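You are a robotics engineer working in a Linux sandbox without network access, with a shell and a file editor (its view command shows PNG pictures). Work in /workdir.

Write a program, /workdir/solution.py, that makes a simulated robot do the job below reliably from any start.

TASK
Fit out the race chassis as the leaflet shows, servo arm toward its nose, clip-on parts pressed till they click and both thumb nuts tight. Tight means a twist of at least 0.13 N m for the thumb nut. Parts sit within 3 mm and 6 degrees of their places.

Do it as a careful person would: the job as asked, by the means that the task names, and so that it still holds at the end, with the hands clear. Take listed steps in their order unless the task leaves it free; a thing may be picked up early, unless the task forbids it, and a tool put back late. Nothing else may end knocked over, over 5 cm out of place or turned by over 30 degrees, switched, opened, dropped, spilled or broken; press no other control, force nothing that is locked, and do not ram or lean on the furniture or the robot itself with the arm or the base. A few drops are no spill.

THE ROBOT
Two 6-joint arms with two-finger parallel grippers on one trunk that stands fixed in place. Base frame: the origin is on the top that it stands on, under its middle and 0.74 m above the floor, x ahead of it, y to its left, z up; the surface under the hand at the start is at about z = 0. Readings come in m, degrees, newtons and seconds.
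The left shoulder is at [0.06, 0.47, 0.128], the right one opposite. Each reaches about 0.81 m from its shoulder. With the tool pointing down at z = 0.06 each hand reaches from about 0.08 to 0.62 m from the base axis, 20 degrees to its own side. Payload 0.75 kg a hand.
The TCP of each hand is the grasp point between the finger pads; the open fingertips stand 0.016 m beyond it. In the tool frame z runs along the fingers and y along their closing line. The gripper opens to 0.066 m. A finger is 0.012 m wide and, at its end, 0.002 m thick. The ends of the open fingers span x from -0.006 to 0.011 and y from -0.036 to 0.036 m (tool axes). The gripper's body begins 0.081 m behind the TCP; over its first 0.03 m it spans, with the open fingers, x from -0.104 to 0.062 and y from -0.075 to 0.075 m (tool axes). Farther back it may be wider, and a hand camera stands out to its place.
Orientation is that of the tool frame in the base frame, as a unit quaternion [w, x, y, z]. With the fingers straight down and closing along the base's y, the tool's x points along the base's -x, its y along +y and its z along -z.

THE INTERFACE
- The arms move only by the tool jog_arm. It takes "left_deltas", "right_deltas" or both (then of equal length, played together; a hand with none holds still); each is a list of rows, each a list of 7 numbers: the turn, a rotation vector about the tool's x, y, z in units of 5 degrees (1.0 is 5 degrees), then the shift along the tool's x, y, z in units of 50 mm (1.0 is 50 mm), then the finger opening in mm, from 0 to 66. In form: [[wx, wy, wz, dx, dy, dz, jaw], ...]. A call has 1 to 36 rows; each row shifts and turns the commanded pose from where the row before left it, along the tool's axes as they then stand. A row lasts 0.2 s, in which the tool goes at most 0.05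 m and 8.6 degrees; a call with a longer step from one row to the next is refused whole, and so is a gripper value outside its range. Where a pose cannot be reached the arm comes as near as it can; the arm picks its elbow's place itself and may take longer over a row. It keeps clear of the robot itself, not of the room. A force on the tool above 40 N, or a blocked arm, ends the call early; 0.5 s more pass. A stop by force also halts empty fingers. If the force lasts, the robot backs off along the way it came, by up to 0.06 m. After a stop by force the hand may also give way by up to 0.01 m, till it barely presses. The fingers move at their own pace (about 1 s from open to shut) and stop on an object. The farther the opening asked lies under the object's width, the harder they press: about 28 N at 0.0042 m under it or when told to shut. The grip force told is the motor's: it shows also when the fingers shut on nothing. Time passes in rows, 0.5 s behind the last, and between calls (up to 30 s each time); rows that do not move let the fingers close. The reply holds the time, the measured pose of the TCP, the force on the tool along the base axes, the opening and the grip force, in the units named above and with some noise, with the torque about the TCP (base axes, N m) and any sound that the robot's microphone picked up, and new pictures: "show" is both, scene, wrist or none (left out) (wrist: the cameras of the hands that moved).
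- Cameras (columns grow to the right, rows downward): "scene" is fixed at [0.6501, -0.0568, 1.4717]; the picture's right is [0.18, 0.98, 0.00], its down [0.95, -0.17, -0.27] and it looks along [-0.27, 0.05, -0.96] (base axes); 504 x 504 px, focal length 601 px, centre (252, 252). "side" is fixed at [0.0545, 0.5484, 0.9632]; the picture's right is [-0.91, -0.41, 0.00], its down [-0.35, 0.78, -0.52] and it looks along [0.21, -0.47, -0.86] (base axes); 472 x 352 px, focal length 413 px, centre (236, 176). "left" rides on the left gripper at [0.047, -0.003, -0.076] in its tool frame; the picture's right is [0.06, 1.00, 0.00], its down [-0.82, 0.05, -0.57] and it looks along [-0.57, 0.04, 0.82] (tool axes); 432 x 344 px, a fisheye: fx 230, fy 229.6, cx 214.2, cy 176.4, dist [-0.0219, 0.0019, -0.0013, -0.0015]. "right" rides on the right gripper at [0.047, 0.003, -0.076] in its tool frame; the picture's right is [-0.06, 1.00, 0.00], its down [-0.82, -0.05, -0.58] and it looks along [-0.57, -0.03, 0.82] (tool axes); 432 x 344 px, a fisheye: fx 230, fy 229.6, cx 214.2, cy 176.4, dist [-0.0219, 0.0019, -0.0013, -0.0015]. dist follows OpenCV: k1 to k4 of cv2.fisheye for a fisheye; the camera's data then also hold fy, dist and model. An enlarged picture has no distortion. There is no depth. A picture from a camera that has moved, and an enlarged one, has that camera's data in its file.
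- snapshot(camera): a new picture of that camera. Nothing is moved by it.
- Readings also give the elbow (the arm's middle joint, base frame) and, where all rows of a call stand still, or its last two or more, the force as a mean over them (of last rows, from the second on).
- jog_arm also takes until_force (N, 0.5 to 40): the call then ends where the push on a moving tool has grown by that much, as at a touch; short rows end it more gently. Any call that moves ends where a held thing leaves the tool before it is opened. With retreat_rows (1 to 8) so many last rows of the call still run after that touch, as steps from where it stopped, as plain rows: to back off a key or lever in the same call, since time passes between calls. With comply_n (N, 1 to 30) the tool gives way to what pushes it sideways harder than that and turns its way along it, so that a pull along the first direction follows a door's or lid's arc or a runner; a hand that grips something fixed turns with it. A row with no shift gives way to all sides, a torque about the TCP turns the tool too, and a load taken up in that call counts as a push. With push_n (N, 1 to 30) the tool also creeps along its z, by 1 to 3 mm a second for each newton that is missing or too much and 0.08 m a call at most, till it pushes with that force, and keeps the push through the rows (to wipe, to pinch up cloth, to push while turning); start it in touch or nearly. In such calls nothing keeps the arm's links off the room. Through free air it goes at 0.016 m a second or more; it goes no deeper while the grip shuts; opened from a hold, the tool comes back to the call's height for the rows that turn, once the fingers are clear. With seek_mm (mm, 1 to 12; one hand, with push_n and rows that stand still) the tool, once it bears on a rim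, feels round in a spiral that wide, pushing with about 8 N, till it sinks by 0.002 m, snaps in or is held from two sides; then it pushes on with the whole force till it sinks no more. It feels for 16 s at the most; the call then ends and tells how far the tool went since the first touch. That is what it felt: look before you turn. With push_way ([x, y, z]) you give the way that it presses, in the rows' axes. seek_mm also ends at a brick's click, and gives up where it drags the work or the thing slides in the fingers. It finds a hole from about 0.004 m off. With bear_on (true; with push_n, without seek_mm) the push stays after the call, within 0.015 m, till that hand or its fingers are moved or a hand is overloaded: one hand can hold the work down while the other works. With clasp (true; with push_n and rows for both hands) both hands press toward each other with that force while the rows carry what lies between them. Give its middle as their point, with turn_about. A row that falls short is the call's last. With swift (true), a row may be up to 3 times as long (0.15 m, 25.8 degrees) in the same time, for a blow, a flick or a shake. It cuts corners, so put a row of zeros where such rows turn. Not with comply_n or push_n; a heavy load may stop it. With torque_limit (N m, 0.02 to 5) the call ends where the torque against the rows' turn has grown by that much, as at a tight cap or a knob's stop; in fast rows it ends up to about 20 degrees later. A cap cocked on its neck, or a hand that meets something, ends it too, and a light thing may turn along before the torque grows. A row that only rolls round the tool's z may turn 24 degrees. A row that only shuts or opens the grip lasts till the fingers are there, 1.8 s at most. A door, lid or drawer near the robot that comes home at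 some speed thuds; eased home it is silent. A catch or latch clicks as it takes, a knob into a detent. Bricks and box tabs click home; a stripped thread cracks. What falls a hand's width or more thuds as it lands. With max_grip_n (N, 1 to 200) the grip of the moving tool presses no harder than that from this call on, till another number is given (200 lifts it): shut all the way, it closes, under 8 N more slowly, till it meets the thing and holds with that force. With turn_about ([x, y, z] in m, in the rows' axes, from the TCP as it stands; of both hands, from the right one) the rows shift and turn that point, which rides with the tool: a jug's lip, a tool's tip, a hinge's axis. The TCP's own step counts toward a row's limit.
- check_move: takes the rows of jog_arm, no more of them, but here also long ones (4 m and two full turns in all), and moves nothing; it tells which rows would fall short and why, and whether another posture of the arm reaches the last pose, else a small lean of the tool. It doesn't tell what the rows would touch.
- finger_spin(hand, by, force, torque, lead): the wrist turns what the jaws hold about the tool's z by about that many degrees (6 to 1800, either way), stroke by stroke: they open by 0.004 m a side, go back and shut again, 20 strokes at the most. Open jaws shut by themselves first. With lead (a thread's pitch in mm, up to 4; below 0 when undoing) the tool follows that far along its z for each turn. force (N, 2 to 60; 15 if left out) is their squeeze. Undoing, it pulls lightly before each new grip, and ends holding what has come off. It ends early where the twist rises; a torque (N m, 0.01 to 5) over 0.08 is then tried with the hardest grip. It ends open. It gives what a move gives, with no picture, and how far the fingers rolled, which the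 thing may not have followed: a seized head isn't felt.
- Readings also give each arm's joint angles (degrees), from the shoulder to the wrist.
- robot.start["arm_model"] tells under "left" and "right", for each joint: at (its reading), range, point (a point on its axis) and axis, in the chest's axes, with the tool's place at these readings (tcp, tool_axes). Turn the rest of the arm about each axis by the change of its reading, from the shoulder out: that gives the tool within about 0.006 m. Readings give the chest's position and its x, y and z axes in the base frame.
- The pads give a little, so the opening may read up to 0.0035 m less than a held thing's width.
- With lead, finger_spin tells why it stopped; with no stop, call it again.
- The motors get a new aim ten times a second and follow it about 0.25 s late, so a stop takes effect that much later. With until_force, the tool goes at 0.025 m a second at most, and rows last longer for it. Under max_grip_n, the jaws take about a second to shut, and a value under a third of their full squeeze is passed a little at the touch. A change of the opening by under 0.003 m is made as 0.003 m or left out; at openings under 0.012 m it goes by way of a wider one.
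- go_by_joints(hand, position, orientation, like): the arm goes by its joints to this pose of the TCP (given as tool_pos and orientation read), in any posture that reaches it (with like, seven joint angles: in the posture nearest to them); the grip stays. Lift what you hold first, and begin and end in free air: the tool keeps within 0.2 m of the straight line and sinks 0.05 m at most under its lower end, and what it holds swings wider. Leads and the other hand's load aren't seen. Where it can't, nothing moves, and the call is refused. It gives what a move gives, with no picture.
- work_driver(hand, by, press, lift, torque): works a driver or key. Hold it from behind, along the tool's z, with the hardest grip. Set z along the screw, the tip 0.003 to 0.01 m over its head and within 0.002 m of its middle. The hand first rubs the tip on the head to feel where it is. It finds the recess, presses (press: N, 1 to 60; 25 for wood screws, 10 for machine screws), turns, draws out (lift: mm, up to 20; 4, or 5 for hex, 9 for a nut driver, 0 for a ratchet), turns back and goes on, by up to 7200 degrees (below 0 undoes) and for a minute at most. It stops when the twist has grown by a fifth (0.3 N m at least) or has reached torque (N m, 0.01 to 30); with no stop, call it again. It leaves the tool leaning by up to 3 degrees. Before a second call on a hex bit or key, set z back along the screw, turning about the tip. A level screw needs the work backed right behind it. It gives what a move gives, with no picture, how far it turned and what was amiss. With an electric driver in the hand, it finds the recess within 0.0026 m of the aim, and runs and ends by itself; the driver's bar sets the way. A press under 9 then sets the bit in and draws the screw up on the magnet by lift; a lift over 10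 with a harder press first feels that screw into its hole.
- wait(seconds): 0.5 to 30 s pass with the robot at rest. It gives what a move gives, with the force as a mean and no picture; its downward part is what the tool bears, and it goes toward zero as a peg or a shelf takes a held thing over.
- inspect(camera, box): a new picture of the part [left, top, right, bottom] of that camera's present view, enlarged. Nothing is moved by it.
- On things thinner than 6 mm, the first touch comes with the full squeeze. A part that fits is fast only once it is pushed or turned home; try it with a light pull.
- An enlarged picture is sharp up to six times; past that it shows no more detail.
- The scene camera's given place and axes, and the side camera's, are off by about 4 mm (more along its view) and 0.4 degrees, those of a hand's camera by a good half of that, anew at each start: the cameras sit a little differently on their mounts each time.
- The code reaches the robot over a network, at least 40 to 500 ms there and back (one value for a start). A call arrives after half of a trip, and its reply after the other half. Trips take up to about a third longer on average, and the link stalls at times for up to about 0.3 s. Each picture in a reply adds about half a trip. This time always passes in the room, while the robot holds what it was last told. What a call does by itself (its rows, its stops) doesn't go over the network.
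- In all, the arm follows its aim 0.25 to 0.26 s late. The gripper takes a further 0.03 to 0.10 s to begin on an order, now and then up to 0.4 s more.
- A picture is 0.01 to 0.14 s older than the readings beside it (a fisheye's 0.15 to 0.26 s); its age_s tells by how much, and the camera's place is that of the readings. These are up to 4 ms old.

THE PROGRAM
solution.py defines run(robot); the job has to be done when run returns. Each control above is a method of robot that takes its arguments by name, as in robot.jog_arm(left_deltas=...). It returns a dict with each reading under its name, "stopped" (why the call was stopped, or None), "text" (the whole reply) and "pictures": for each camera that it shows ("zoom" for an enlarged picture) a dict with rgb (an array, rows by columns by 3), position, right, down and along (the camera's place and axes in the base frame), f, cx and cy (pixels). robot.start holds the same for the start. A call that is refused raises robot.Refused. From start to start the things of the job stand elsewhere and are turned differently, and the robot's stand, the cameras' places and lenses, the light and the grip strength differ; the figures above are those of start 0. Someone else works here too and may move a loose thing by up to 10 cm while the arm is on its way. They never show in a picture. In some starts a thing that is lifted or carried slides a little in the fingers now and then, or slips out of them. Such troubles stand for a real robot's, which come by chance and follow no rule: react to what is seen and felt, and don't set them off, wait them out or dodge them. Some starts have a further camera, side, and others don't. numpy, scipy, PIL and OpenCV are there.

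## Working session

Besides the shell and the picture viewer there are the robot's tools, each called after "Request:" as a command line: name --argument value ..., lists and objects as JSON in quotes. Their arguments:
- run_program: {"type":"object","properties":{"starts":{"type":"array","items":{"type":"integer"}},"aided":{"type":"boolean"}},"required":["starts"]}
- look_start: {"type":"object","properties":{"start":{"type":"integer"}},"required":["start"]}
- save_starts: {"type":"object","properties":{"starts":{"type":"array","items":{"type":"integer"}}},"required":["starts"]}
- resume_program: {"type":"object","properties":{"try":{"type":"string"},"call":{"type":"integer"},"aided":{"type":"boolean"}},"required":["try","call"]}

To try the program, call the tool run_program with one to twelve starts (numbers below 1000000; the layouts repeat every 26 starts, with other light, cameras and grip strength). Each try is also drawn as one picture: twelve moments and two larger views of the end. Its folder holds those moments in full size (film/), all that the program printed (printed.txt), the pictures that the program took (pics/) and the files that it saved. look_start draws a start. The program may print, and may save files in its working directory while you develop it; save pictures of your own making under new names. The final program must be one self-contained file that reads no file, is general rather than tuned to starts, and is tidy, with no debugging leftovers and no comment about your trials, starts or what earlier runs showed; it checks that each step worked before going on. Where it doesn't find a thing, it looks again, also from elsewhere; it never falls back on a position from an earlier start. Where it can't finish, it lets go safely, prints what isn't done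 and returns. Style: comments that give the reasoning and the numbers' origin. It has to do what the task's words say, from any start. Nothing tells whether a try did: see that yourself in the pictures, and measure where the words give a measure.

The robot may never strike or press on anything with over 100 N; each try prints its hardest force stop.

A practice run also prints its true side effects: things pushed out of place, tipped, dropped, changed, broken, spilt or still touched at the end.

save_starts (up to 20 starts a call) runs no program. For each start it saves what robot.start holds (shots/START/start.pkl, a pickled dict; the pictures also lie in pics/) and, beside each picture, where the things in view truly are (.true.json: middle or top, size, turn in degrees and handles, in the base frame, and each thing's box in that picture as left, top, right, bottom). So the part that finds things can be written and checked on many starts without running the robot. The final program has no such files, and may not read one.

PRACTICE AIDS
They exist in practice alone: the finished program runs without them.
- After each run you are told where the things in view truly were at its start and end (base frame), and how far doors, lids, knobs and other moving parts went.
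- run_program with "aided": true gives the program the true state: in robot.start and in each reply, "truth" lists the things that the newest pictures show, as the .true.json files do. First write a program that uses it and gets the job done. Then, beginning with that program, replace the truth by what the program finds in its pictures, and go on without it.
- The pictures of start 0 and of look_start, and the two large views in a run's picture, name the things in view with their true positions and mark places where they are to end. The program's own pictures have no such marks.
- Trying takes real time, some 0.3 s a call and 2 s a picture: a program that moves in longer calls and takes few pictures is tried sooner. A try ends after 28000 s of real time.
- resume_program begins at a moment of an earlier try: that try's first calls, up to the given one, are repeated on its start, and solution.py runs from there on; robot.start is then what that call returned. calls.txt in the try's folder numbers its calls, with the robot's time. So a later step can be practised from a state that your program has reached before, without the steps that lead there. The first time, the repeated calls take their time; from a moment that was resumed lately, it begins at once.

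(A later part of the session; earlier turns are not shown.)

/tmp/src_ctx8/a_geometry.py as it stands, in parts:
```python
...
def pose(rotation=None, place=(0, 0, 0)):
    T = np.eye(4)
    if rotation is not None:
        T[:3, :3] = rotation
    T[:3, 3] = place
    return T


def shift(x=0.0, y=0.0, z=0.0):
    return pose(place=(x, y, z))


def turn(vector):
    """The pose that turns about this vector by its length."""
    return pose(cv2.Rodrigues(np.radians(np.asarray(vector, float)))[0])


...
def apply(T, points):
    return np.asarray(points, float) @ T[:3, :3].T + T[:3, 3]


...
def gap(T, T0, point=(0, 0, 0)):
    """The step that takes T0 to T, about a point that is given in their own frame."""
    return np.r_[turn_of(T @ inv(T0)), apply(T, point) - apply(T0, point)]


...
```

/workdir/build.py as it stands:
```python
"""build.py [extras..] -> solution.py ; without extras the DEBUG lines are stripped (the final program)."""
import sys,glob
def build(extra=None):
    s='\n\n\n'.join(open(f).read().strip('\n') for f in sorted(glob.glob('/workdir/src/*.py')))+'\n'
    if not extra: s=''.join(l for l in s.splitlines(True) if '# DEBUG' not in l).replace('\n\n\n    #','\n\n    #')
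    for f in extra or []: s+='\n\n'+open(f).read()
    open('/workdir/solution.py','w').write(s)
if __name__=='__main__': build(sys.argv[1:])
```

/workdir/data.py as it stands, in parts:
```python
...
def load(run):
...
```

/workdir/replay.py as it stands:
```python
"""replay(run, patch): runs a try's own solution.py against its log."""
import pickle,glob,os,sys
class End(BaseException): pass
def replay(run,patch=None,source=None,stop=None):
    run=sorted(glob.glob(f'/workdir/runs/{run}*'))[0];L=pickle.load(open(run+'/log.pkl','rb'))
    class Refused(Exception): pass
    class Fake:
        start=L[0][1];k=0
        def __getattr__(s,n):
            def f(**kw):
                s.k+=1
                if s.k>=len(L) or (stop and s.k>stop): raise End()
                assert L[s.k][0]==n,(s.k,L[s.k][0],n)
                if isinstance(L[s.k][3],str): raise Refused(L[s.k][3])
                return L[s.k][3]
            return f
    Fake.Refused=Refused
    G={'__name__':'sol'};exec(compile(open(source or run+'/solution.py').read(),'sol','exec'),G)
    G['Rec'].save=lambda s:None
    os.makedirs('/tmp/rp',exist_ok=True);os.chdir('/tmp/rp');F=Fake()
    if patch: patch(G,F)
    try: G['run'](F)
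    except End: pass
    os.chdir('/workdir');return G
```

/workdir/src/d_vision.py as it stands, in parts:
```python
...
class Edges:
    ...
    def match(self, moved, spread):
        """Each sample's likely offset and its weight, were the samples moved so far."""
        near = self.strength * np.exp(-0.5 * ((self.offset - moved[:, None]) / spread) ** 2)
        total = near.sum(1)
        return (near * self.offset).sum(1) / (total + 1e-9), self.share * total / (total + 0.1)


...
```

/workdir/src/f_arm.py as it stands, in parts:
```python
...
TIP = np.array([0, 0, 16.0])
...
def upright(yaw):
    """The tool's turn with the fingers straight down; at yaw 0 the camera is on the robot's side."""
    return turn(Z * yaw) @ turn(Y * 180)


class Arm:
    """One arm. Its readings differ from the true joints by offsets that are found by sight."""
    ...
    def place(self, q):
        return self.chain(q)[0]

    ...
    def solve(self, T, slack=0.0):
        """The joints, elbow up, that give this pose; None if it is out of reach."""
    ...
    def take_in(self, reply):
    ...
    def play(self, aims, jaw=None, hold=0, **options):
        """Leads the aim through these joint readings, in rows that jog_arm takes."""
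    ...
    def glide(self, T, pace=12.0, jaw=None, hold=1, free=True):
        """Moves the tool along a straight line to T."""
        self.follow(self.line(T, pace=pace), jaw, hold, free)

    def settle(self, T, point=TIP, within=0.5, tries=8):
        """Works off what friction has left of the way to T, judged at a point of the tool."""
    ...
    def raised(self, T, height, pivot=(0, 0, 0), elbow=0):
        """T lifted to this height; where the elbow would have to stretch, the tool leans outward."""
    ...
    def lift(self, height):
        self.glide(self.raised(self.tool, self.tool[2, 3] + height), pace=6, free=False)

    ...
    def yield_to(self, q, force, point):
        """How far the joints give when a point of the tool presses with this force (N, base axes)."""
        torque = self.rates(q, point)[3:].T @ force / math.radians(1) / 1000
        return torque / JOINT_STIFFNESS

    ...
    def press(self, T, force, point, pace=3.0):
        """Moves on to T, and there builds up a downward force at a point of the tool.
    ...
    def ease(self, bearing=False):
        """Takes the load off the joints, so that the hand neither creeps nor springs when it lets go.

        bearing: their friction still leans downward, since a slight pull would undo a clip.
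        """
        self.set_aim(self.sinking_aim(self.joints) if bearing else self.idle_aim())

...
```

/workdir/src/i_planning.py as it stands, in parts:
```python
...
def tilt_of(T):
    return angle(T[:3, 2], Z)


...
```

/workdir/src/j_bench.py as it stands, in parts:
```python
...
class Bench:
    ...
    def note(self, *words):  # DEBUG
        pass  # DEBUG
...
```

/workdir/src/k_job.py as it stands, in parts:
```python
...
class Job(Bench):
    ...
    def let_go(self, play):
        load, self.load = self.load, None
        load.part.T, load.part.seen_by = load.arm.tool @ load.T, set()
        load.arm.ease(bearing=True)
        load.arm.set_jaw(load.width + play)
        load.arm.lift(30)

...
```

```bash
cd /workdir; for r in 033 034 037; do echo == $r; sed -n '/^def test/,/^def run/p' runs/${r}_start3/solution.py | head -40; cut -c1-200 runs/${r}_start3/printed.txt | tail -22; done; cat /tmp/t34.out; cat mkresume.py
```

```text
== 033
def test(J):
    J.get_ready=lambda:None
    J.do()
def run(robot):
def test(J):
    L=J.load;a=L.arm;part=L.part;seat=part.seats[0]
    tr(J,a)
    tool=J.chassis@seat@inv(L.T)
    def rep(tag): J.note(tag,gap(a.tool@L.T,J.chassis@seat),np.array(a.reply[a.name+'_contact_force']),J.sounds)
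    a.press(tool,12,L.T[:3,3]);rep('again 12')
    a.call('wait',seconds=4);rep('waited')
    base=a.aim.copy()
    for d in (-2,-4,-6,-8,-4,0,2,4,6,8,10,12,14,16):
        if J.clicked: break
        a.play([base+(0,0,0,0,0,d+1.2),base+(0,0,0,0,0,d)],hold=2);rep(f'roll {d}');tr(J,a)
    a.ease(bearing=True);J.look_in_hand();tr(J,a)
    {'name': 'steering servo', 'centre': [0.375, -0.001, 0.05], 'size': [0.02, 0.054, 0.044], 'yaw': -90.0, 'tilt': 1, 'foot_top_z': [0.028, 0.072]}
    {'name': 'servo arm', 'centre': [0.384, 0.008, 0.074], 'size': [0.032, 0.016, 0.013], 'yaw': -91.0, 'tilt': 1, 'foot_top_z': [0.067, 0.081]}
[2] again 12 [ 0.5  -0.34 -0.5  -0.23  2.1  -0.37] [-2.9  1.1 13.3] []
[3] waited [ 0.61 -0.31 -0.45 -0.22  2.24 -0.39] [-1.3  0.7 14.2] []
[4] roll -2 [ 0.79 -0.83 -2.36 -0.17  2.29 -0.41] [ 0.5 -1.7 16.7] []
    {'name': 'steering servo', 'centre': [0.374, -0.001, 0.05], 'size': [0.02, 0.054, 0.044], 'yaw': -90.0, 'tilt': 1, 'foot_top_z': [0.028, 0.072]}
    {'name': 'servo arm', 'centre': [0.385, 0.008, 0.074], 'size': [0.032, 0.016, 0.013], 'yaw': -93.0, 'tilt': 2, 'foot_top_z': [0.068, 0.081]}
[6] roll -4 [ 0.96 -1.42 -3.95 -0.04  2.2  -0.5 ] [ 2.4 -5.9 17.3] []
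    {'name': 'steering servo', 'centre': [0.374, -0.001, 0.05], 'size': [0.02, 0.054, 0.044], 'yaw': -90.0, 'tilt': 1, 'foot_top_z': [0.028, 0.072]}
    {'name': 'servo arm', 'centre': [0.385, 0.008, 0.074], 'size': [0.032, 0.016, 0.013], 'yaw': -94.0, 'tilt': 2, 'foot_top_z': [0.067, 0.081]}
[8] roll -6 [ 1.16 -1.94 -6.38 -0.38  2.06 -1.32] [ 3.9 -8.2 15.8] ['snap']
    {'name': 'steering servo', 'centre': [0.374, -0.001, 0.05], 'size': [0.02, 0.054, 0.044], 'yaw': -90.0, 'tilt': 1, 'foot_top_z': [0.028, 0.072]}
    {'name': 'servo arm', 'centre': [0.385, 0.008, 0.074], 'size': [0.032, 0.016, 0.013], 'yaw': -97.0, 'tilt': 3, 'foot_top_z': [0.066, 0.081]}
[11] in hand 0.77 [ 0.   -2.34  0.56 -0.06  0.09 -0.15]  14.6
    {'name': 'steering servo', 'centre': [0.374, -0.001, 0.05], 'size': [0.02, 0.054, 0.044], 'yaw': -90.0, 'tilt': 1, 'foot_top_z': [0.028, 0.072]}
    {'name': 'servo arm', 'centre': [0.385, 0.008, 0.074], 'size': [0.032, 0.016, 0.013], 'yaw': -97.0, 'tilt': 3, 'foot_top_z': [0.067, 0.081]}
cpu 0 calls 13
== 034
def test(J):
    J.get_ready=lambda:None
    J.do()
def run(robot):
def test(J):
    L=J.load;arm=L.arm;part=L.part;seat=part.seats[0]
    J.let_go(6);tr(J,arm)
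    rise=part.entry+4
    top = apply(J.chassis @ seat, (0, 0, part.shape.corners[:, 2].max() + rise))
    over=arm.raised(shift(*top) @ upright(90 * arm.side) @ shift(*-TIP), 0, TIP, elbow=52)
    arm.travel(over,7);arm.settle(over,within=0.6);print(arm.width)
    for force in (6,10,14,17,21,24):
        if J.clicked: break
        arm.press(shift(z=-rise) @ over, force, TIP)
        J.note('top press', arm.name, force, gap(arm.tool, shift(z=-rise) @ over, TIP), np.array(arm.reply[arm.name + '_contact_force']), J.sounds,arm.width);tr(J,arm)
    arm.ease();arm.lift(30);tr(J,arm)
[18] top press left 21 [ 0.21  0.04 -0.01 -0.81  2.05  0.82] [ 11.7 -17.   32.7] [] 7.3
    [('steering servo', [0.375, -0.001, 0.05], -90.0, 1, [0.028, 0.072]), ('servo arm', [0.385, 0.007, 0.073], -91.0, 9, [0.064, 0.083])]
Traceback (most recent call last):
  File "solution.py", line 2433, in run
    try: test(J)
         ~~~~^^^
  File "solution.py", line 2451, in test
    arm.press(shift(z=-rise) @ over, force, TIP)
    ~~~~~~~~~^^^^^^^^^^^^^^^^^^^^^^^^^^^^^^^^^^^
  File "solution.py", line 1130, in press
    self.play(aims + [aims[-1] + give * (k + 1) / steps for k in range(steps)], hold=1)
    ~~~~~~~~~^^^^^^^^^^^^^^^^^^^^^^^^^^^^^^^^^^^^^^^^^^^^^^^^^^^^^^^^^^^^^^^^^^^^^^^^^^
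  File "solution.py", line 996, in play
    self.lose_step(reply['stopped'] or 'out of reach')
    ~~~~~~~~~~~~~~^^^^^^^^^^^^^^^^^^^^^^^^^^^^^^^^^^^^
  File "solution.py", line 960, in lose_step
    raise Stopped(why)
<run_path>.Stopped: stopped in row 8 (left hand): the force on the tool passed its limit at 40 N (the readings are from after the stop); the commanded pose is now the measured one
== 037
def test(J):
    J.get_ready=lambda:None
    J.do()
def run(robot):
def test(J):
    L=J.load;arm=L.arm;part=L.part;seat=part.seats[0];held=arm.tool.copy()
    tool=J.chassis@seat@inv(L.T)
    def rep(*tag): J.note(*tag,gap(arm.tool,tool,L.T[:3,3]),np.array(arm.reply[arm.name+'_contact_force']),arm.reply['left_ft_torque'][2],J.sounds,tr(J,arm))
    for trial in range(5):
        for force in (10,13,16):
            if J.clicked: break
            arm.press(tool,force,L.T[:3,3]);rep('press',force);base=arm.aim.copy()
            for d in (2,-2,0):
                if J.clicked: break
                arm.play([base+(0,0,0,0,0,d)],hold=1);rep('  twist',d)
        arm.ease(bearing=True);rep('eased')
        if trial==0:
            base=arm.aim.copy()
            for d in (3,6,0):
                arm.play([base+(0,0,0,0,0,d)],hold=3);rep('roll',d)
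        for k in range(6):
            if not J.clicked: break
            arm.play([arm.aim_for(arm.solve(shift(z=3*k+2)@arm.tool),arm.joints)],hold=1);rep('pull',k)
        if J.clicked: return
        arm.glide(tool@shift(z=-0.5));arm.ease();arm.set_jaw(22);arm.glide(held);arm.settle(held,tries=3);arm.ease();arm.set_jaw(0)
        J.sounds.clear();L.expected=L.T;J.look_in_hand();tool=J.chassis@seat@inv(L.T)
[2] press 10 [ 0.56 -0.28 -0.52 -0.34  1.91 -0.28] [-4.5  3.9 10.8] 0.03 [] [(0.05, -90.0, 1), (0.075, -91.0, 1)]
[4]   twist 2 [ 0.42  0.13  1.2  -0.28  1.88 -0.38] [ 3.6 -7.8 15.5] -0.04 [] [(0.05, -90.0, 1), (0.074, -89.0, 1)]
[6]   twist -2 [ 0.68 -0.79 -2.18 -0.15  1.85 -0.39] [ 1.7 -2.6 15.3] 0.0 [] [(0.05, -90.0, 1), (0.074, -93.0, 1)]
[8]   twist 0 [ 0.71 -0.36 -0.98 -0.25  1.96 -0.31] [-1.2  0.1 12.8] -0.02 [] [(0.05, -90.0, 1), (0.074, -91.0, 1)]
[10] press 13 [ 0.67 -0.43 -0.56 -0.4   1.85 -1.41] [  8.3 -13.   19.7] 0.01 ['snap'] [(0.05, -90.0, 1), (0.073, -91.0, 2)]
[12] eased [ 0.62 -0.36 -0.47 -0.41  1.73 -1.4 ] [-0.7 -0.7  6.3] -0.02 ['snap'] [(0.05, -90.0, 1), (0.074, -91.0, 2)]
[14] roll 3 [ 0.44  0.06  1.28 -0.27  1.58 -1.28] [0.9 0.7 5.5] -0.15 ['snap'] [(0.05, -89.0, 1), (0.074, -90.0, 2)]
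[16] roll 6 [ 0.15  0.7   3.59 -0.25  1.21 -1.26] [ 1.4 -0.8  5.3] -0.35 ['snap'] [(0.05, -89.0, 1), (0.074, -89.0, 2)]
[18] roll 0 [ 0.37 -0.26 -0.17 -0.24  0.97 -1.26] [-2.1  1.9  2.7] 0.1 ['snap'] [(0.05, -91.0, 1), (0.074, -92.0, 2)]
[20] pull 0 [ 0.41 -0.14 -0.29 -0.61  1.01  0.93] [ 3.3 -5.7 -4.2] -0.01 ['snap'] [(0.052, -91.0, 2), (0.076, -92.0, 2)]
[22] pull 1 [ 0.38 -0.12 -0.29 -0.6   1.27  3.04] [ 0.5 -1.7 -7.1] 0.06 ['snap'] [(0.055, -91.0, 2), (0.078, -92.0, 2)]
[24] pull 2 [ 0.43 -0.1  -0.35 -0.85  1.49  8.64] [ 1.  -1.4 -7.8] 0.07 ['snap'] [(0.06, -91.0, 2), (0.084, -92.0, 2)]
[26] pull 3 [ 0.59 -0.17 -0.52 -0.67  2.12 17.52] [ 0.  -0.3 -6.4] -0.02 ['snap'] [(0.069, -91.0, 2), (0.093, -92.0, 2)]
[28] pull 4 [ 0.58 -0.11 -0.65 -0.97  2.14 28.24] [ 0.2  0.1 -7.1] -0.01 ['snap'] [(0.08, -91.0, 2), (0.103, -92.0, 2)]
[30] pull 5 [ 0.59 -0.15 -0.57 -0.23  1.54 42.24] [ 1.3 -2.1 -6.6] -0.04 ['snap'] [(0.095, -91.0, 2), (0.118, -92.0, 2)]
cpu 0 calls 31
"""mkresume.py RUN CALL [test.py]: solution.py that takes up the Job state of RUN after CALL, and runs test(J) (default: the rest of the job)."""
import sys,pickle,base64,zlib,io,contextlib,numpy as np,os
from replay import replay
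import build
run,call=sys.argv[1],int(sys.argv[2]);cache=f'/workdir/states/{run}_{call}.pkl';os.makedirs('/workdir/states',exist_ok=True)
if not os.path.exists(cache):
    box={}
    def patch(G,F):
        init=G['Job'].__init__
        def new(s,r): init(s,r);box['J']=s;box['start']=r.start
        G['Job'].__init__=new;G['Job'].show=G['Job'].keep=lambda *a,**k:None
    with contextlib.redirect_stdout(io.StringIO()): G=replay(run,patch,stop=call)
    J=box['J'];st={k:v for k,v in box['start'].items() if k!='pictures'}
    st['pictures']={n:{**p,'rgb':np.zeros_like(p['rgb'])} for n,p in box['start']['pictures'].items()}
    S=dict(start=st,chassis=J.chassis,active=J.active.name,boards=[(G['BOARDS'].index(b),T) for b,T in J.boards],
      arms=[{k:getattr(a,k) for k in 'offsets mount trim aim jaw in_step'.split()} for a in J.arms],
      parts=[dict(T=p.T,seat=p.seat,last_seen=p.last_seen,seen_by=[a.name for a in p.seen_by]) for p in J.parts],
      load=J.load and (J.load.arm.name,J.parts.index(J.load.part),J.load.T,J.load.width,J.load.expected))
    pickle.dump(S,open(cache,'wb'))
blob=base64.b64encode(zlib.compress(open(cache,'rb').read())).decode()
open('/tmp/res.py','w').write(f'STATE={blob!r}\n'+'''
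def test(J):
    J.get_ready=lambda:None
    J.do()
def run(robot):
    import base64,zlib
    S=pickle.loads(zlib.decompress(base64.b64decode(STATE)))
    R=Rec(robot);now=robot.start;R.start=S['start'];J=Job(R);J.R=R;t0=time.process_time()
    arms={a.name:a for a in J.arms}
    for a,s in zip(J.arms,S['arms']): a.__dict__.update(s)
    rep=now if 'left_joint angles' in now else R.wait(seconds=0.5)
    for a in J.arms: a.take_in(rep)
    J.chassis,J.active,J.boards=S['chassis'],arms[S['active']],[(BOARDS[k],T) for k,T in S['boards']]
    for p,s in zip(J.parts,S['parts']): p.__dict__.update(s);p.seen_by={arms[n] for n in s['seen_by']}
    if S['load']:
        n,k,T,w,e=S['load'];J.load=Load(arms[n],J.parts[k],T,w,False);J.load.expected=e
    try: test(J)
    finally: R.save()
    print('cpu',round(time.process_time()-t0),'calls',len(R.log))
''')
os.chdir('/workdir');build.build(['rec.py','/tmp/res.py']+sys.argv[3:])
```

```bash
cd /workdir; cat /tmp/t34.out; cat > t37.py <<'E'
import re,glob,sys
for f in sorted(glob.glob('runs/0*/printed.txt')):
    run=f.split('/')[1]
    if run<sys.argv[2] or run[:3] in('033','034','035','036','037'): continue
    part=None;out=[]
    for l in open(f):
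        m=re.match(r'\[(\d+)\] plan (.*?) (left|right) (.*?) .*tilts [\d.]+ ([\d.]+)',l)
        if m: part=m[2];lean=m[5]
        if part!=sys.argv[1]: continue
        if m and m[4]=='seat': out.append(f'|{m[3][0]} tilt{float(lean):.0f}')
        m=re.match(r'\[\d+\] width [\d.]+ [\d.]+ ([\d.]+)',l)
        if m: out.append(f'sq{m[1]}')
        m=re.match(r'\[\d+\] (pressed|top press \w+|twisted) ([-\d]+) \[(.*?)\] \[(.*?)\] (.*)',l)
        if m: out.append(f"{m[1][0]}{m[2]}:{float(m[4].split()[2]):.0f}/{float(m[3].split()[5]):.1f}{'*' if 'snap' in m[5] else ''}")
    if out: print(run,' '.join(out))
E
python t37.py 'servo arm' 026
```

```text
027_start18 |l tilt0 sq32.6 p2:11/1.2 p6:16/1.1 p10:16/1.0 p14:21/-0.0*
027_start28 sq23.3 sq30.0
028_start28 sq29.9 sq29.9 sq29.5 sq29.9 sq30.0 sq30.4 sq29.7
028_start30 |l tilt0 sq24.8 p2:6/0.5 p6:12/0.3 p10:16/0.0 p14:19/-0.4 p18:20/-2.2 p21:21/-4.9
028_start31 sq27.5 |l tilt40 |l tilt40 sq28.3
028_start36 |l tilt0 |l tilt0 sq32.8 p2:12/0.9 p6:14/0.8 p10:17/0.5*
028_start37 |l tilt0 sq30.4 p2:11/0.9 p6:17/0.7 p10:17/0.5 p14:19/-0.6*
030_start27 |l tilt0 sq33.0 p2:8/0.3 p6:8/0.0 p10:12/-0.1 p14:19/-2.5
030_start28 sq30.0 sq6.1 sq30.2 sq7.9 |l tilt0 |l tilt0 sq29.9 p2:9/1.1 p6:10/1.0 p10:15/0.8 p14:21/-0.2*
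030_start30 |l tilt0 sq24.8 p2:9/1.5 p6:10/1.4 p10:14/1.3
030_start31 sq6.5 sq6.7 |l tilt0 sq28.0 p2:7/0.5 p6:15/0.3 p10:13/0.2 p14:16/0.1
030_start36 |l tilt0 sq32.7 p2:12/1.1 p6:17/0.9 p10:22/0.2*
030_start37 |l tilt0 |l tilt0 sq30.2 p2:9/0.6 p6:14/0.4 p10:16/0.1 p14:13/-0.8*
032_start24 |l tilt0 sq30.0 p2:9/1.3 p6:10/1.2 p10:18/0.9 p14:14/-0.2*
032_start27 |l tilt5 sq32.9 p2:12/0.8 p6:12/0.8 p10:19/0.3 p14:19/-0.3 p18:17/-2.8 t6:19/1.9 t12:16/1.8 t17:19/0.9*
032_start3 |l tilt15 sq29.0 p2:11/3.6 p6:14/3.5 p10:19/3.7 p14:19/3.2 p2:7/-0.2 p6:10/-0.4 p10:18/-0.4 p14:17/-0.4 t6:9/0.8 t12:16/0.6 t17:28/0.7 t21:32/0.6 t6:13/0.6 t12:23/0.4 t17:20/0.3 t21:32/0.2 t25:35/0.2 t6:6/1.8 t12:19/1.4 t17:21/1.3 t21:23/1.4 t25:31/1.3 |r tilt10 |r tilt10 sq29.3 p2:3/0.1 p6:11/-0.1 p10:12/-0.3 p14:18/-1.6 t6:17/0.8 t12:17/0.9 t17:24/0.8 t21:21/0.7 t25:32/0.5 t6:14/-0.0 t12:24/-0.1 t17:24/-0.1 t21:28/-0.1 t6:16/0.7 t12:22/0.4 t17:20/0.6 t21:27/0.4 t6:17/0.7 t12:22/0.6 t17:27/0.3 t21:29/0.4 t25:34/0.1 t6:12/1.6 t12:20/1.4 t17:25/1.2 t21:24/1.2 |r tilt10 sq28.5 p2:6/0.1 p6:13/-0.1 p10:10/-0.0 p14:19/-2.9 t6:11/1.2 t12:20/1.2 t17:26/0.6 t21:22/1.1 t25:32/0.8 t6:17/0.3 t12:22/0.2 t17:20/0.3 t21:25/0.2 t25:30/0.2 |r tilt10 |r tilt10 sq28.4 p2:12/-0.2 p6:16/-0.3 p10:10/-0.1 p14:18/-2.4
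032_start31 sq7.3 sq28.0 sq28.0 sq28.2 sq7.1 |l tilt0 |l tilt0 sq28.3 p2:6/0.4 p6:15/0.1 p10:12/0.1 p14:19/-1.3 t6:15/0.2 t12:19/-0.8*
032_start37 |l tilt0 sq29.9 p2:12/0.6 p6:14/0.3 p10:15/0.0*
032_start8 |l tilt0 sq32.9 p2:7/0.4 p6:11/0.3 p10:15/-0.0 p14:18/0.3 p18:21/-3.4*
```

```bash
cd /workdir; export OMP_NUM_THREADS=1 OPENBLAS_NUM_THREADS=1; cat /tmp/t34.out; sed -n '/^def tr/,/^def test/p' x9.py; cat > x10.py <<'E'
def tr(J,a):
    r=a.robot.snapshot(camera=a.name)
    return [(t['centre'],t['yaw'],t.get('tilt'),t.get('foot_top_z')) for t in r['truth'] if t['name'] in('servo arm',)]
def test(J):
    L=J.load;arm=L.arm;part=L.part;seat=part.seats[0]
    J.let_go(6);print(tr(J,arm))
    rise=6
    top = apply(J.chassis @ seat, (0, 0, part.shape.corners[:, 2].max() + rise))
    bearing=math.degrees(math.atan2(*(top-arm.shoulder)[1::-1]))
    for jaw,yaw,off in [(8,bearing,(0,0)),(8,bearing,(1,0)),(8,bearing,(-1,0)),(8,bearing,(0,1)),(8,bearing,(0,-1)),(8,0,(0,0)),(8,-90,(0,0)),(10,bearing,(0,0))]:
        over=arm.raised(shift(*top)@shift(*off) @ upright(yaw) @ shift(*-TIP), 0, TIP, elbow=37)
        arm.glide(shift(z=10)@over,jaw=jaw);arm.glide(over);arm.settle(over,within=0.5)
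        for force in (3,7):
            arm.press(shift(z=-rise) @ over, force, TIP)
            J.note('top', jaw,round(yaw),off,round(180-tilt_of(over)),force, gap(arm.tool, shift(z=-rise) @ over, TIP), arm.reply[arm.name + '_contact_force'][2], J.sounds,round(arm.width,1),tr(J,arm))
            if J.clicked: return
        arm.ease();arm.lift(8)
    over=arm.raised(shift(*top) @ upright(bearing) @ shift(*-TIP), 0, TIP, elbow=37)
    arm.glide(shift(z=10)@over,jaw=8);arm.glide(over);arm.settle(over,within=0.5)
    for force in (3,7,10,13,16,19):
        arm.press(shift(z=-rise) @ over, force, TIP)
        J.note('final',force, gap(arm.tool, shift(z=-rise) @ over, TIP), arm.reply[arm.name + '_contact_force'][2], J.sounds,round(arm.width,1),tr(J,arm))
        if J.clicked: return
E
python mkresume.py 032_start3 429 x10.py
```

```text
def tr(J,a):
    r=J.robot.inspect(camera=a.name,box=[100,60,330,290])
    t=r.get('truth');t=t['things'] if isinstance(t,dict) else t
    return [(x['centre'][2],x['yaw'],x['tilt']) for x in t or [] if 'servo' in x['name']]
def test(J):
```

Request:
resume_program --try "032_start3" --call 429 --aided true

```text
start 3: the program ran to its end; ended at 977 s after 100 calls; force stops 0; side effects: racer horn is still touched; picture: runs/038_start3/film.png
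truly, at the start (base frame, m): steering servo middle [0.273, 0.127, 0.028], turned -48.0 degrees; radio receiver middle [0.272, 0.25, 0.014], turned -136.0 degrees; speed controller middle [0.468, 0.161, 0.017], turned -176.0 degrees; brushless motor middle [0.236, -0.491, 0.022], turned -83.0 degrees; race battery middle [0.303, -0.388, 0.019], turned -90.0 degrees; battery brace middle [0.496, -0.51, 0.014], turned 145.0 degrees; buggy wing middle [0.461, -0.388, 0.02], turned -90.0 degrees; servo arm middle [0.329, 0.135, 0.013], turned -131.0 degrees; receiver cover middle [0.341, 0.287, 0.015], turned -149.0 degrees; cooling fan middle [0.388, 0.219, 0.012], turned -65.0 degrees; heat sink middle [0.41, -0.517, 0.019], turned -112.0 degrees; thumb nut middle [0.5, 0.11, 0.009], turned -61.0 degrees; thumb nut middle [0.531, 0.161, 0.008], turned -132.0 degrees; wing clamp middle [0.51, 0.248, 0.013], turned 0.0 degrees; race chassis middle [0.375, -0.115, 0.052], turned -90.0 degrees; set-up jig middle [0.375, -0.104, 0.007], turned -90.0 degrees
truly, at the end (base frame, m): steering servo middle [0.375, -0.002, 0.05], turned -90.0 degrees; speed controller middle [0.404, -0.046, 0.039], turned 90.0 degrees; brushless motor middle [0.236, -0.491, 0.022], turned -83.0 degrees; race battery middle [0.303, -0.388, 0.019], turned -90.0 degrees; battery brace middle [0.496, -0.51, 0.014], turned 145.0 degrees; buggy wing middle [0.461, -0.388, 0.02], turned -90.0 degrees; servo arm middle [0.385, 0.006, 0.074], turned -88.0 degrees; receiver cover middle [0.346, -0.046, 0.039], turned 90.0 degrees; cooling fan middle [0.404, -0.046, 0.053], turned -180.0 degrees; heat sink middle [0.41, -0.517, 0.019], turned -112.0 degrees; thumb nut middle [0.5, 0.11, 0.009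], turned -62.0 degrees; thumb nut middle [0.531, 0.161, 0.008], turned -132.0 degrees; wing clamp middle [0.51, 0.248, 0.013], turned 0.0 degrees; set-up jig middle [0.375, -0.104, 0.007], turned -90.0 degrees; race chassis middle [0.375, -0.115, 0.052], turned -90.0 degrees; radio parts board middle [0.387, 0.196, 0.003], turned -90.0 degrees
, 0.082])]
[23] top 8 -56 (1, 0) 4 3 [-0.21  0.02 -0.04 -0.5   0.18  1.49] 3.4 [] 7.2 [([0.385, 0.007, 0.075], -89.0, 3, [0.067, 0.082])]
[25] top 8 -56 (1, 0) 4 7 [ 0.01  0.1  -0.02 -0.72  1.24  1.55] 4.9 [] 7.2 [([0.385, 0.006, 0.075], -89.0, 0, [0.068, 0.081])]
[37] top 8 -56 (-1, 0) 4 3 [-0.02 -0.07 -0.05 -0.01  0.86  1.36] 4.2 [] 7.2 [([0.385, 0.006, 0.075], -89.0, 2, [0.068, 0.082])]
[39] top 8 -56 (-1, 0) 4 7 [-0.03 -0.1  -0.13  0.1   0.85  1.36] 2.4 [] 7.2 [([0.385, 0.006, 0.075], -89.0, 2, [0.068, 0.082])]
[48] top 8 -56 (0, 1) 4 3 [-0.07  0.02 -0.17 -0.09  0.02  1.47] 5.6 [] 7.2 [([0.385, 0.006, 0.075], -89.0, 0, [0.068, 0.081])]
[50] top 8 -56 (0, 1) 4 7 [-0.06  0.02 -0.17 -0.68  0.91  1.17] 1.4 [] 7.2 [([0.385, 0.006, 0.075], -89.0, 4, [0.067, 0.082])]
[56] top 8 -56 (0, -1) 4 3 [-0.18  0.06 -0.03  0.34 -0.29  1.57] 1.7 [] 7.2 [([0.385, 0.006, 0.075], -88.0, 2, [0.068, 0.082])]
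[58] top 8 -56 (0, -1) 4 7 [ 0.05  0.09 -0.07 -0.55  0.47  1.34] 2.1 [] 7.2 [([0.385, 0.006, 0.075], -89.0, 3, [0.067, 0.082])]
[64] top 8 0 (0, 0) 4 3 [-0.06 -0.05 -0.12 -0.48  0.62  1.46] 4.7 [] 7.2 [([0.385, 0.006, 0.075], -89.0, 2, [0.068, 0.082])]
[66] top 8 0 (0, 0) 4 7 [ 0.16  0.   -0.19 -0.9   1.48  1.44] 3.5 [] 7.2 [([0.385, 0.007, 0.075], -89.0, 4, [0.067, 0.082])]
[72] top 8 -90 (0, 0) 4 3 [ 0.12  0.08 -0.   -0.55  0.61  1.43] -3.0 [] 7.2 [([0.385, 0.006, 0.075], -88.0, 1, [0.068, 0.082])]
[74] top 8 -90 (0, 0) 4 7 [-0.03 -0.05 -0.   -0.5   0.55  1.16] 5.8 [] 7.3 [([0.385, 0.006, 0.075], -89.0, 2, [0.067, 0.082])]
[82] top 10 -56 (0, 0) 4 3 [-0.05  0.04 -0.07 -0.7   0.92  1.07] 3.2 [] 10.2 [([0.385, 0.006, 0.075], -89.0, 3, [0.067, 0.082])]
[84] top 10 -56 (0, 0) 4 7 [-0.04 -0.08 -0.16 -0.69  1.04  0.96] 5.6 [] 10.2 [([0.385, 0.006, 0.074], -89.0, 3, [0.067, 0.082])]
[90] final 3 [-0.1   0.03 -0.07 -0.43  0.64  1.46] 4.1 [] 7.7 [([0.385, 0.006, 0.075], -89.0, 2, [0.067, 0.082])]
[92] final 7 [ 0.08  0.02 -0.15 -0.8   1.46  1.54] 1.6 [] 7.7 [([0.385, 0.007, 0.075], -89.0, 4, [0.067, 0.082])]
[94] final 10 [ 0.19  0.06 -0.08 -1.    1.99  1.44] 2.4 [] 7.7 [([0.385, 0.007, 0.075], -89.0, 4, [0.067, 0.082])]
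[96] final 13 [ 0.26  0.16 -0.07 -1.33  2.43  1.01] 9.0 [] 7.7 [([0.385, 0.006, 0.074], -87.0, 2, [0.067, 0.082])]
[98] final 16 [ 0.61  0.39 -0.08 -2.38  3.63  0.96] 8.5 [] 7.7 [([0.385, 0.006, 0.074], -87.0, 3, [0.067, 0.082])]
[100] final 19 [ 0.79  0.4  -0.16 -2.    3.58  0.64] 13.1 [] 7.7 [([0.385, 0.006, 0.074], -88.0, 3, [0.067, 0.082])]
cpu 1 calls 101
```

```bash
cd /workdir; export OMP_NUM_THREADS=1 OPENBLAS_NUM_THREADS=1; cat /tmp/t34.out; python - <<'E'
import pickle,numpy as np
np.set_printoptions(precision=2,suppress=True,linewidth=200)
L=pickle.load(open('runs/038_start3/log.pkl','rb'))
for i in range(86,101):
    n,_,k,r=L[i]
    if n=='inspect': continue
    rows=np.array(k.get('left_deltas',[[0]*7]))
    print(i,n,len(rows),(rows[:,3:6].sum(0)*50),r['left_joint angles'],r['left_contact_force'],r['left_tool_pos'],r['text'][:160].split('\n')[0])
E
```

```text
Traceback (most recent call last):
  File "sol", line 2359, in do
  File "sol", line 2335, in fit_part
  File "sol", line 2303, in move_on
  File "sol", line 1885, in look_for
sol.GivenUp: the nut can't be found
032_start24 46 cpu 0.8112299392608697
   790 nut 0.57 0.64 228 [ 0.2 -0.1 -0.6 -1.  -4.3  1.3]
86 jog_arm 4 [0.25 0.   3.71] [55.2, 47.2, 0.0, 39.9, -0.8, 90.6, 0.5] [-6.5, 9.5, -1.3] [0.3862, 0.0049, 0.1035] clock: 962.0
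87 jog_arm 3 [-1.61  0.96 -6.77] [55.2, 47.8, 0.0, 37.4, -0.9, 92.6, 0.6] [-13.0, 17.6, -4.5] [0.3876, 0.0044, 0.1109] clock: 963.2
88 jog_arm 3 [  0.22  -1.44 -11.64] [55.2, 47.6, 0.0, 39.6, -0.7, 90.5, 0.5] [1.9, -3.0, -3.6] [0.3869, 0.004, 0.1009] clock: 964.5
89 jog_arm 4 [1.82 0.73 7.46] [55.2, 47.3, 0.0, 40.9, -0.7, 89.5, 0.3] [12.6, -19.2, 4.1] [0.3869, 0.0045, 0.0975] clock: 966.0Traceback (most recent call last):
  File "<stdin>", line 8, in <module>
KeyError: 'left_joint angles'
```

```bash
cd /workdir; export OMP_NUM_THREADS=1 OPENBLAS_NUM_THREADS=1; python - <<'E'
import pickle,numpy as np
np.set_printoptions(precision=2,suppress=True,linewidth=200)
L=pickle.load(open('runs/038_start3/log.pkl','rb'))
for i in range(82,101):
    n,_,k,r=L[i]
    if n in('inspect','snapshot'): continue
    rows=np.array(k.get('left_deltas',[[0]*7]))
    print(i,n,len(rows),(rows[:,3:6].sum(0)*50),r['left_joint angles'],r['left_contact_force'],r['left_tool_pos'],r['clock'],r.get('stopped'))
print(L[99][3]['text'])
E
```

```text
83 jog_arm 4 [ 2.02 -0.07  6.57] [55.2, 47.1, 0.0, 41.4, -0.8, 89.2, 0.3] [8.9, -13.9, 5.6] [0.3866, 0.0049, 0.097] 959.3 None
85 go_by_joints 1 [0 0 0] [55.2, 47.1, 0.0, 41.3, -0.8, 89.3, 0.3] [0.9, 0.0, 0.8] [0.3866, 0.005, 0.0972] 960.5 None
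86 jog_arm 4 [0.25 0.   3.71] [55.2, 47.2, 0.0, 39.9, -0.8, 90.6, 0.5] [-6.5, 9.5, -1.3] [0.3862, 0.0049, 0.1035] 962.0 None
87 jog_arm 3 [-1.61  0.96 -6.77] [55.2, 47.8, 0.0, 37.4, -0.9, 92.6, 0.6] [-13.0, 17.6, -4.5] [0.3876, 0.0044, 0.1109] 963.2 None
88 jog_arm 3 [  0.22  -1.44 -11.64] [55.2, 47.6, 0.0, 39.6, -0.7, 90.5, 0.5] [1.9, -3.0, -3.6] [0.3869, 0.004, 0.1009] 964.5 None
89 jog_arm 4 [1.82 0.73 7.46] [55.2, 47.3, 0.0, 40.9, -0.7, 89.5, 0.3] [12.6, -19.2, 4.1] [0.3869, 0.0045, 0.0975] 966.0 None
91 jog_arm 4 [ 2.01 -0.08  6.58] [55.2, 47.2, 0.0, 41.1, -0.8, 89.5, 0.3] [5.8, -8.9, 1.6] [0.3865, 0.0053, 0.0976] 967.7 None
93 jog_arm 5 [ 1.68 -0.06  4.87] [55.2, 47.1, 0.0, 41.2, -0.8, 89.6, 0.3] [3.1, -7.0, 2.4] [0.3863, 0.0058, 0.0975] 969.6 None
95 jog_arm 6 [ 1.86 -0.05  4.81] [55.2, 47.1, 0.0, 41.4, -0.8, 89.6, 0.3] [8.1, -12.6, 9.0] [0.386, 0.0062, 0.0971] 971.7 None
97 jog_arm 6 [ 2.15 -0.05  4.73] [55.2, 47.1, 0.0, 41.4, -0.8, 90.0, 0.3] [4.9, -7.1, 8.5] [0.385, 0.0073, 0.0971] 973.9 None
99 jog_arm 8 [ 2.   -0.06  4.68] [55.2, 47.4, 0.0, 40.9, -0.9, 90.4, 0.3] [5.3, -8.1, 13.1] [0.3854, 0.0072, 0.0968] 976.4 None
clock: 976.4
left_tool_pos: [0.3854, 0.0072, 0.0968]
left_orientation: [0.014, 0.461, 0.887, 0.001]
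left_contact_force: [5.3, -8.1, 13.1]
left_ft_torque: [0.07, 0.11, 0.0]
left_gripper_width: 0.0077
left_grip_force: 0.0
left_joint angles: [55.2, 47.4, 0.0, 40.9, -0.9, 90.4, 0.3]
left_elbow: [0.209, 0.2561, 0.2871]
right_tool_pos: [0.2158, -0.4477, 0.2483]
right_orientation: [0.009, -0.025, 1.0, -0.002]
right_contact_force: [0.3, 0.7, 0.2]
right_ft_torque: [-0.03, 0.01, 0.04]
right_gripper_width: 0.0659
right_grip_force: 0.1
right_joint angles: [8.6, -38.9, 0.0, 119.4, -0.4, 98.5, 5.6]
right_elbow: [-0.08, -0.4909, 0.3988]
left joints allow a turn about the tool's z of: [170.0, -170.0]
chest position: [-0.0, 0.0001, 0.128]
chest axes: [[1.0, 0.0, 0.0001], [0.0, 1.0, 0.0], [-0.0001, 0.0, 1.0]]
```

```bash
cd /workdir; export OMP_NUM_THREADS=1 OPENBLAS_NUM_THREADS=1; cat > t38.py <<'E'
import pickle,glob,sys
exec(''.join(open(f).read()+'\n' for f in sorted(glob.glob('src/*.py'))))
np.set_printoptions(precision=2,suppress=True,linewidth=200)
L=pickle.load(open(f'runs/{sys.argv[1]}/log.pkl','rb'))
class R: start=L[0][1]
a=Arm(R,'left',[]);T=None
for i in range(1,len(L)):
    n,_,k,r=L[i]
    if n=='go_by_joints' and k['hand']=='left':
        w,x,y,z=k['orientation'];T=pose(Rotation.from_quat([x,y,z,w]).as_matrix(),np.array(k['position'])*1e3)
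    elif n=='jog_arm' and T is not None:
        for row in k['left_deltas']: T=T@pose(turn(np.array(row[:3])*5)[:3,:3],np.array(row[3:6])*50)
    else: continue
    a.take_in(r)
    if int(sys.argv[2])<=i<=int(sys.argv[3]): print(i,n[:3],'aim-reading',a.solve(T,slack=20)-a.reading,'reading',a.reading,r['left_contact_force'],'cmd-tcp',gap(T,a.place(a.reading))[3:])
E
python t38.py 038_start3 82 100
```

```text
Traceback (most recent call last):
  File "/workdir/t38.py", line 6, in <module>
    a=Arm(R,'left',[]);T=None
  File "<string>", line 846, in __init__
KeyError: 'left'
```

```bash
cd /workdir; export OMP_NUM_THREADS=1 OPENBLAS_NUM_THREADS=1; sed -i "s|^class R: start=L\[0\]\[1\]|class R: start=pickle.load(open('states/032_start3_429.pkl','rb'))['start'] if 'left' not in L[0][1].get('pictures',{}) or 'arm_model' not in L[0][1] else L[0][1]|" t38.py; python t38.py 038_start3 82 100; python t38.py 036_start3 1 18
```

```text
83 jog aim-reading [-0.   -1.54 -0.42  0.03  0.46  0.12] reading [55.21 47.1  41.37 -0.81 89.19  0.29] [8.9, -13.9, 5.6] cmd-tcp [ 0.16 -0.33 17.54]
85 go_ aim-reading [ 0.01 -1.63 -0.34 -0.01 -0.1  -0.02] reading [55.21 47.12 41.29 -0.81 89.28  0.29] [0.9, 0.0, 0.8] cmd-tcp [ 1.1  -1.76 18.05]
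86 jog aim-reading [-0.01 -0.17 -1.2  -0.06  0.44 -0.26] reading [55.23 47.21 39.92 -0.75 90.59  0.52] [-6.5, 9.5, -1.3] cmd-tcp [ 1.59 -1.71  8.04]
87 jog aim-reading [-0.06  0.06 -1.53  0.08  0.62 -0.36] reading [55.19 47.84 37.33 -0.91 92.52  0.61] [-13.0, 17.6, -4.5] cmd-tcp [ 1.64 -1.76  7.51]
88 jog aim-reading [ 0.02 -2.6  -0.6   0.07  0.25 -0.3 ] reading [55.2  47.63 39.63 -0.7  90.48  0.56] [1.9, -3.0, -3.6] cmd-tcp [ 0.49 -1.54 29.09]
89 jog aim-reading [ 0.04 -2.26 -0.45 -0.12  0.21  0.04] reading [55.17 47.32 40.87 -0.68 89.49  0.34] [12.6, -19.2, 4.1] cmd-tcp [ 0.81 -1.18 24.9 ]
91 jog aim-reading [ 0.02 -1.62 -0.38 -0.01  0.27  0.1 ] reading [55.19 47.18 41.11 -0.79 89.52  0.28] [5.8, -8.9, 1.6] cmd-tcp [ 0.4  -0.81 18.07]
93 jog aim-reading [ 0.02 -1.19 -0.25  0.03  0.29  0.03] reading [55.19 47.13 41.22 -0.82 89.58  0.36] [3.1, -7.0, 2.4] cmd-tcp [-0.03 -0.41 13.13]
95 jog aim-reading [ 0.03 -0.78 -0.16 -0.02  0.35  0.03] reading [55.18 47.08 41.37 -0.78 89.59  0.35] [8.1, -12.6, 9.0] cmd-tcp [-0.37  0.11  8.53]
97 jog aim-reading [ 0.01 -0.39  0.07 -0.01  0.    0.02] reading [55.2  47.07 41.38 -0.79 90.    0.36] [4.9, -7.1, 8.5] cmd-tcp [-0.06 -0.01  3.54]
99 jog aim-reading [ 0.   -0.33  0.83  0.08 -0.29  0.1 ] reading [55.2  47.38 40.85 -0.88 90.37  0.28] [5.3, -8.1, 13.1] cmd-tcp [-1.15  1.1  -1.13]
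1 go_ aim-reading [-0.03 -0.28 -0.12  0.23 -0.16 -0.3 ] reading [ 53.23  36.19  64.4    4.83  66.31 -23.89] [-5.3, 6.3, 3.5] cmd-tcp [ 0.43 -1.28  3.73]
2 jog aim-reading [-0.05 -0.29 -0.09  0.38 -0.12 -0.25] reading [ 53.24  36.19  64.37   4.68  66.27 -23.94] [-1.2, 2.5, -0.4] cmd-tcp [ 0.05 -1.28  3.62]
3 jog aim-reading [-0.03 -2.64 -1.12  0.09  0.41 -0.41] reading [ 53.26  35.09  60.65   4.43  71.02 -23.08] [1.3, -1.4, -5.5] cmd-tcp [ 1.55 -2.1  32.64]
4 jog aim-reading [-0.02 -2.51 -1.41 -0.1   0.58 -0.14] reading [ 53.26  34.72  51.44   4.33  80.5  -22.08] [3.5, -4.2, -3.6] cmd-tcp [ 0.17  0.61 32.87]
5 jog aim-reading [ 0.22 -0.15 -1.1  -0.1   0.18 -0.28] reading [ 55.33  40.16  41.02  -0.67  88.68 -33.55] [-11.6, 17.2, -6.4] cmd-tcp [-0.35 -2.79  7.72]
6 jog aim-reading [ 0.14 -0.15 -0.47 -0.03  0.15 -0.12] reading [ 55.46  41.18  51.21  -0.8   79.29 -33.67] [2.3, -2.4, 4.2] cmd-tcp [-0.32 -1.77  4.12]
7 jog aim-reading [ 0.02  0.77 -0.07  0.09  0.46  0.07] reading [ 55.43  41.19  52.71  -0.79  77.78 -33.81] [3.9, -6.4, 16.8] cmd-tcp [-1.4   1.22 -7.44]
9 jog aim-reading [0.02 1.25 0.29 0.17 0.49 0.03] reading [ 55.42  41.21  52.69  -0.87  77.98 -33.76] [-2.1, 1.8, 13.6] cmd-tcp [ -2.73   2.57 -14.22]
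11 jog aim-reading [0.02 1.72 0.72 0.22 0.47 0.02] reading [ 55.43  41.24  52.59  -0.91  78.24 -33.76] [-1.8, 3.2, 16.0] cmd-tcp [ -4.01   4.21 -21.24]
13 jog aim-reading [0.01 2.07 0.98 0.16 0.63 0.06] reading [ 55.43  41.26  52.59  -0.85  78.25 -33.8 ] [10.5, -14.4, 28.4] cmd-tcp [ -4.95   5.95 -26.18]
15 jog aim-reading [0.04 2.78 0.94 0.18 1.14 0.03] reading [ 55.4   41.06  52.97  -0.86  77.98 -33.77] [12.0, -17.9, 32.9] cmd-tcp [ -6.53   7.73 -32.98]
17 go_ aim-reading [ 0.05 -1.52 -0.53  0.03  0.13 -0.09] reading [ 55.36  41.07  52.86  -0.79  77.96 -33.84] [-0.1, -0.2, 0.7] cmd-tcp [ 0.75 -2.07 18.18]
18 jog aim-reading [-0.04 -2.99 -0.69  0.09  0.18 -0.41] reading [ 55.41  41.18  47.14  -0.76  83.58 -33.59] [-0.4, -0.2, -5.6] cmd-tcp [ 0.56 -0.55 33.72]
```

```bash
cd /workdir; export OMP_NUM_THREADS=1 OPENBLAS_NUM_THREADS=1; cat > x10.py <<'E'
def tr(J,a):
    r=a.robot.inspect(camera=a.name,box=[100,60,330,290])
    return [(t['centre'],t['yaw'],t.get('tilt')) for t in r['truth'] if t['name'] in('servo arm',)]
def test(J):
    L=J.load;arm=L.arm;part=L.part;seat=part.seats[0]
    J.let_go(6);print(tr(J,arm))
    rise=6
    top = apply(J.chassis @ seat, (0, 0, part.shape.corners[:, 2].max() + rise))
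    bearing=math.degrees(math.atan2(*(top-arm.shoulder)[1::-1]))
    over=arm.raised(shift(*top) @ upright(bearing) @ shift(*-TIP), 0, TIP, elbow=37)
    arm.glide(shift(z=10)@over,jaw=8);arm.glide(over);arm.settle(over,within=0.5)
    for force in (3,15,20,24,28):
        arm.press(shift(z=-rise) @ over, force, TIP)
        J.note('final',force, gap(arm.tool, shift(z=-rise) @ over, TIP), arm.reply[arm.name + '_contact_force'], J.sounds,tr(J,arm))
        if J.clicked: return
E
python mkresume.py 032_start3 429 x10.py
```

```text
(no output)
```

Request:
resume_program --try "032_start3" --call 429 --aided true

```text
start 3: the program ran to its end; ended at 885 s after 16 calls; force stops 0; side effects: racer horn is still touched; picture: runs/039_start3/film.png
truly, at the start (base frame, m): steering servo middle [0.273, 0.127, 0.028], turned -48.0 degrees; radio receiver middle [0.272, 0.25, 0.014], turned -136.0 degrees; speed controller middle [0.468, 0.161, 0.017], turned -176.0 degrees; brushless motor middle [0.236, -0.491, 0.022], turned -83.0 degrees; race battery middle [0.303, -0.388, 0.019], turned -90.0 degrees; battery brace middle [0.496, -0.51, 0.014], turned 145.0 degrees; buggy wing middle [0.461, -0.388, 0.02], turned -90.0 degrees; servo arm middle [0.329, 0.135, 0.013], turned -131.0 degrees; receiver cover middle [0.341, 0.287, 0.015], turned -149.0 degrees; cooling fan middle [0.388, 0.219, 0.012], turned -65.0 degrees; heat sink middle [0.41, -0.517, 0.019], turned -112.0 degrees; thumb nut middle [0.5, 0.11, 0.009], turned -61.0 degrees; thumb nut middle [0.531, 0.161, 0.008], turned -132.0 degrees; wing clamp middle [0.51, 0.248, 0.013], turned 0.0 degrees; race chassis middle [0.375, -0.115, 0.052], turned -90.0 degrees;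 set-up jig middle [0.375, -0.104, 0.007], turned -90.0 degrees
truly, at the end (base frame, m): steering servo middle [0.375, -0.002, 0.05], turned -90.0 degrees; speed controller middle [0.404, -0.046, 0.039], turned 90.0 degrees; brushless motor middle [0.236, -0.491, 0.022], turned -83.0 degrees; race battery middle [0.303, -0.388, 0.019], turned -90.0 degrees; battery brace middle [0.496, -0.51, 0.014], turned 145.0 degrees; buggy wing middle [0.461, -0.388, 0.02], turned -90.0 degrees; servo arm middle [0.385, 0.007, 0.074], turned -99.0 degrees; receiver cover middle [0.346, -0.046, 0.039], turned 90.0 degrees; cooling fan middle [0.404, -0.046, 0.053], turned -180.0 degrees; heat sink middle [0.41, -0.517, 0.019], turned -112.0 degrees; thumb nut middle [0.5, 0.11, 0.009], turned -62.0 degrees; thumb nut middle [0.531, 0.161, 0.008], turned -132.0 degrees; wing clamp middle [0.51, 0.248, 0.013], turned 0.0 degrees; set-up jig middle [0.375, -0.104, 0.007], turned -90.0 degrees; race chassis middle [0.375, -0.115, 0.052], turned -90.0 degrees; radio parts board middle [0.387, 0.196, 0.003], turned -90.0 degrees
[([0.385, 0.007, 0.075], -91.0, 0)]
[8] final 3 [-0.2  -0.01 -0.07 -0.13  0.12  1.39] [11.5, -18.0, 2.9] [] [([0.385, 0.007, 0.075], -91.0, 1)]
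[10] final 15 [ 0.01  0.05 -0.07 -1.21  1.96  1.25] [10.3, -14.7, 10.5] [] [([0.384, 0.008, 0.074], -92.0, 4)]
[12] final 20 [ 0.74  0.35 -0.08 -2.66  4.46  0.75] [-5.7, 8.7, 5.4] [] [([0.385, 0.007, 0.074], -98.0, 5)]
[14] final 24 [ 0.74  0.5  -0.03 -2.8   4.15 -0.04] [8.9, -10.8, 19.2] [] [([0.385, 0.007, 0.074], -99.0, 6)]
[16] final 28 [ 0.37  0.19 -0.04 -2.32  3.44  0.01] [7.9, -10.3, 21.3] [] [([0.386, 0.007, 0.074], -99.0, 6)]
cpu 0 calls 17
```

```bash
cd /workdir; export OMP_NUM_THREADS=1 OPENBLAS_NUM_THREADS=1; cat > x10.py <<'E'
def tr(J,a):
    r=a.robot.inspect(camera=a.name,box=[100,60,330,290])
    return [(t['centre'],t['yaw'],t.get('tilt')) for t in r['truth'] if t['name'] in('servo arm',)]
def test(J):
    L=J.load;arm=L.arm;part=L.part;seat=part.seats[0]
    J.let_go(6);print(tr(J,arm))
    rise=6
    top = apply(J.chassis @ seat, (0, 0, part.shape.corners[:, 2].max() + rise))
    bearing=math.degrees(math.atan2(*(top-arm.shoulder)[1::-1]))
    over=arm.raised(shift(*top) @ upright(bearing) @ shift(*-TIP), 0, TIP, elbow=38)
    over=over@shift(x=-1.5)
    arm.glide(shift(z=10)@over,jaw=0);arm.glide(over);arm.settle(over,within=0.5)
    T=shift(z=-rise) @ over
    arm.press(T, 2, TIP)
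    J.note('touch',180-tilt_of(T), gap(arm.tool, T, TIP), arm.reply[arm.name + '_contact_force'], J.sounds,tr(J,arm))
    base=arm.aim.copy();q=arm.joints
    for force in (14,20,26):
        give=arm.yield_to(q,T[:3,2]*force,TIP)
        arm.play([base+give,base+give,base+give,base])
        J.note('quick',force, gap(arm.tool, T, TIP), arm.reply[arm.name + '_contact_force'], J.sounds,tr(J,arm))
        if J.clicked: return
E
python mkresume.py 032_start3 429 x10.py
```

```text
(no output)
```

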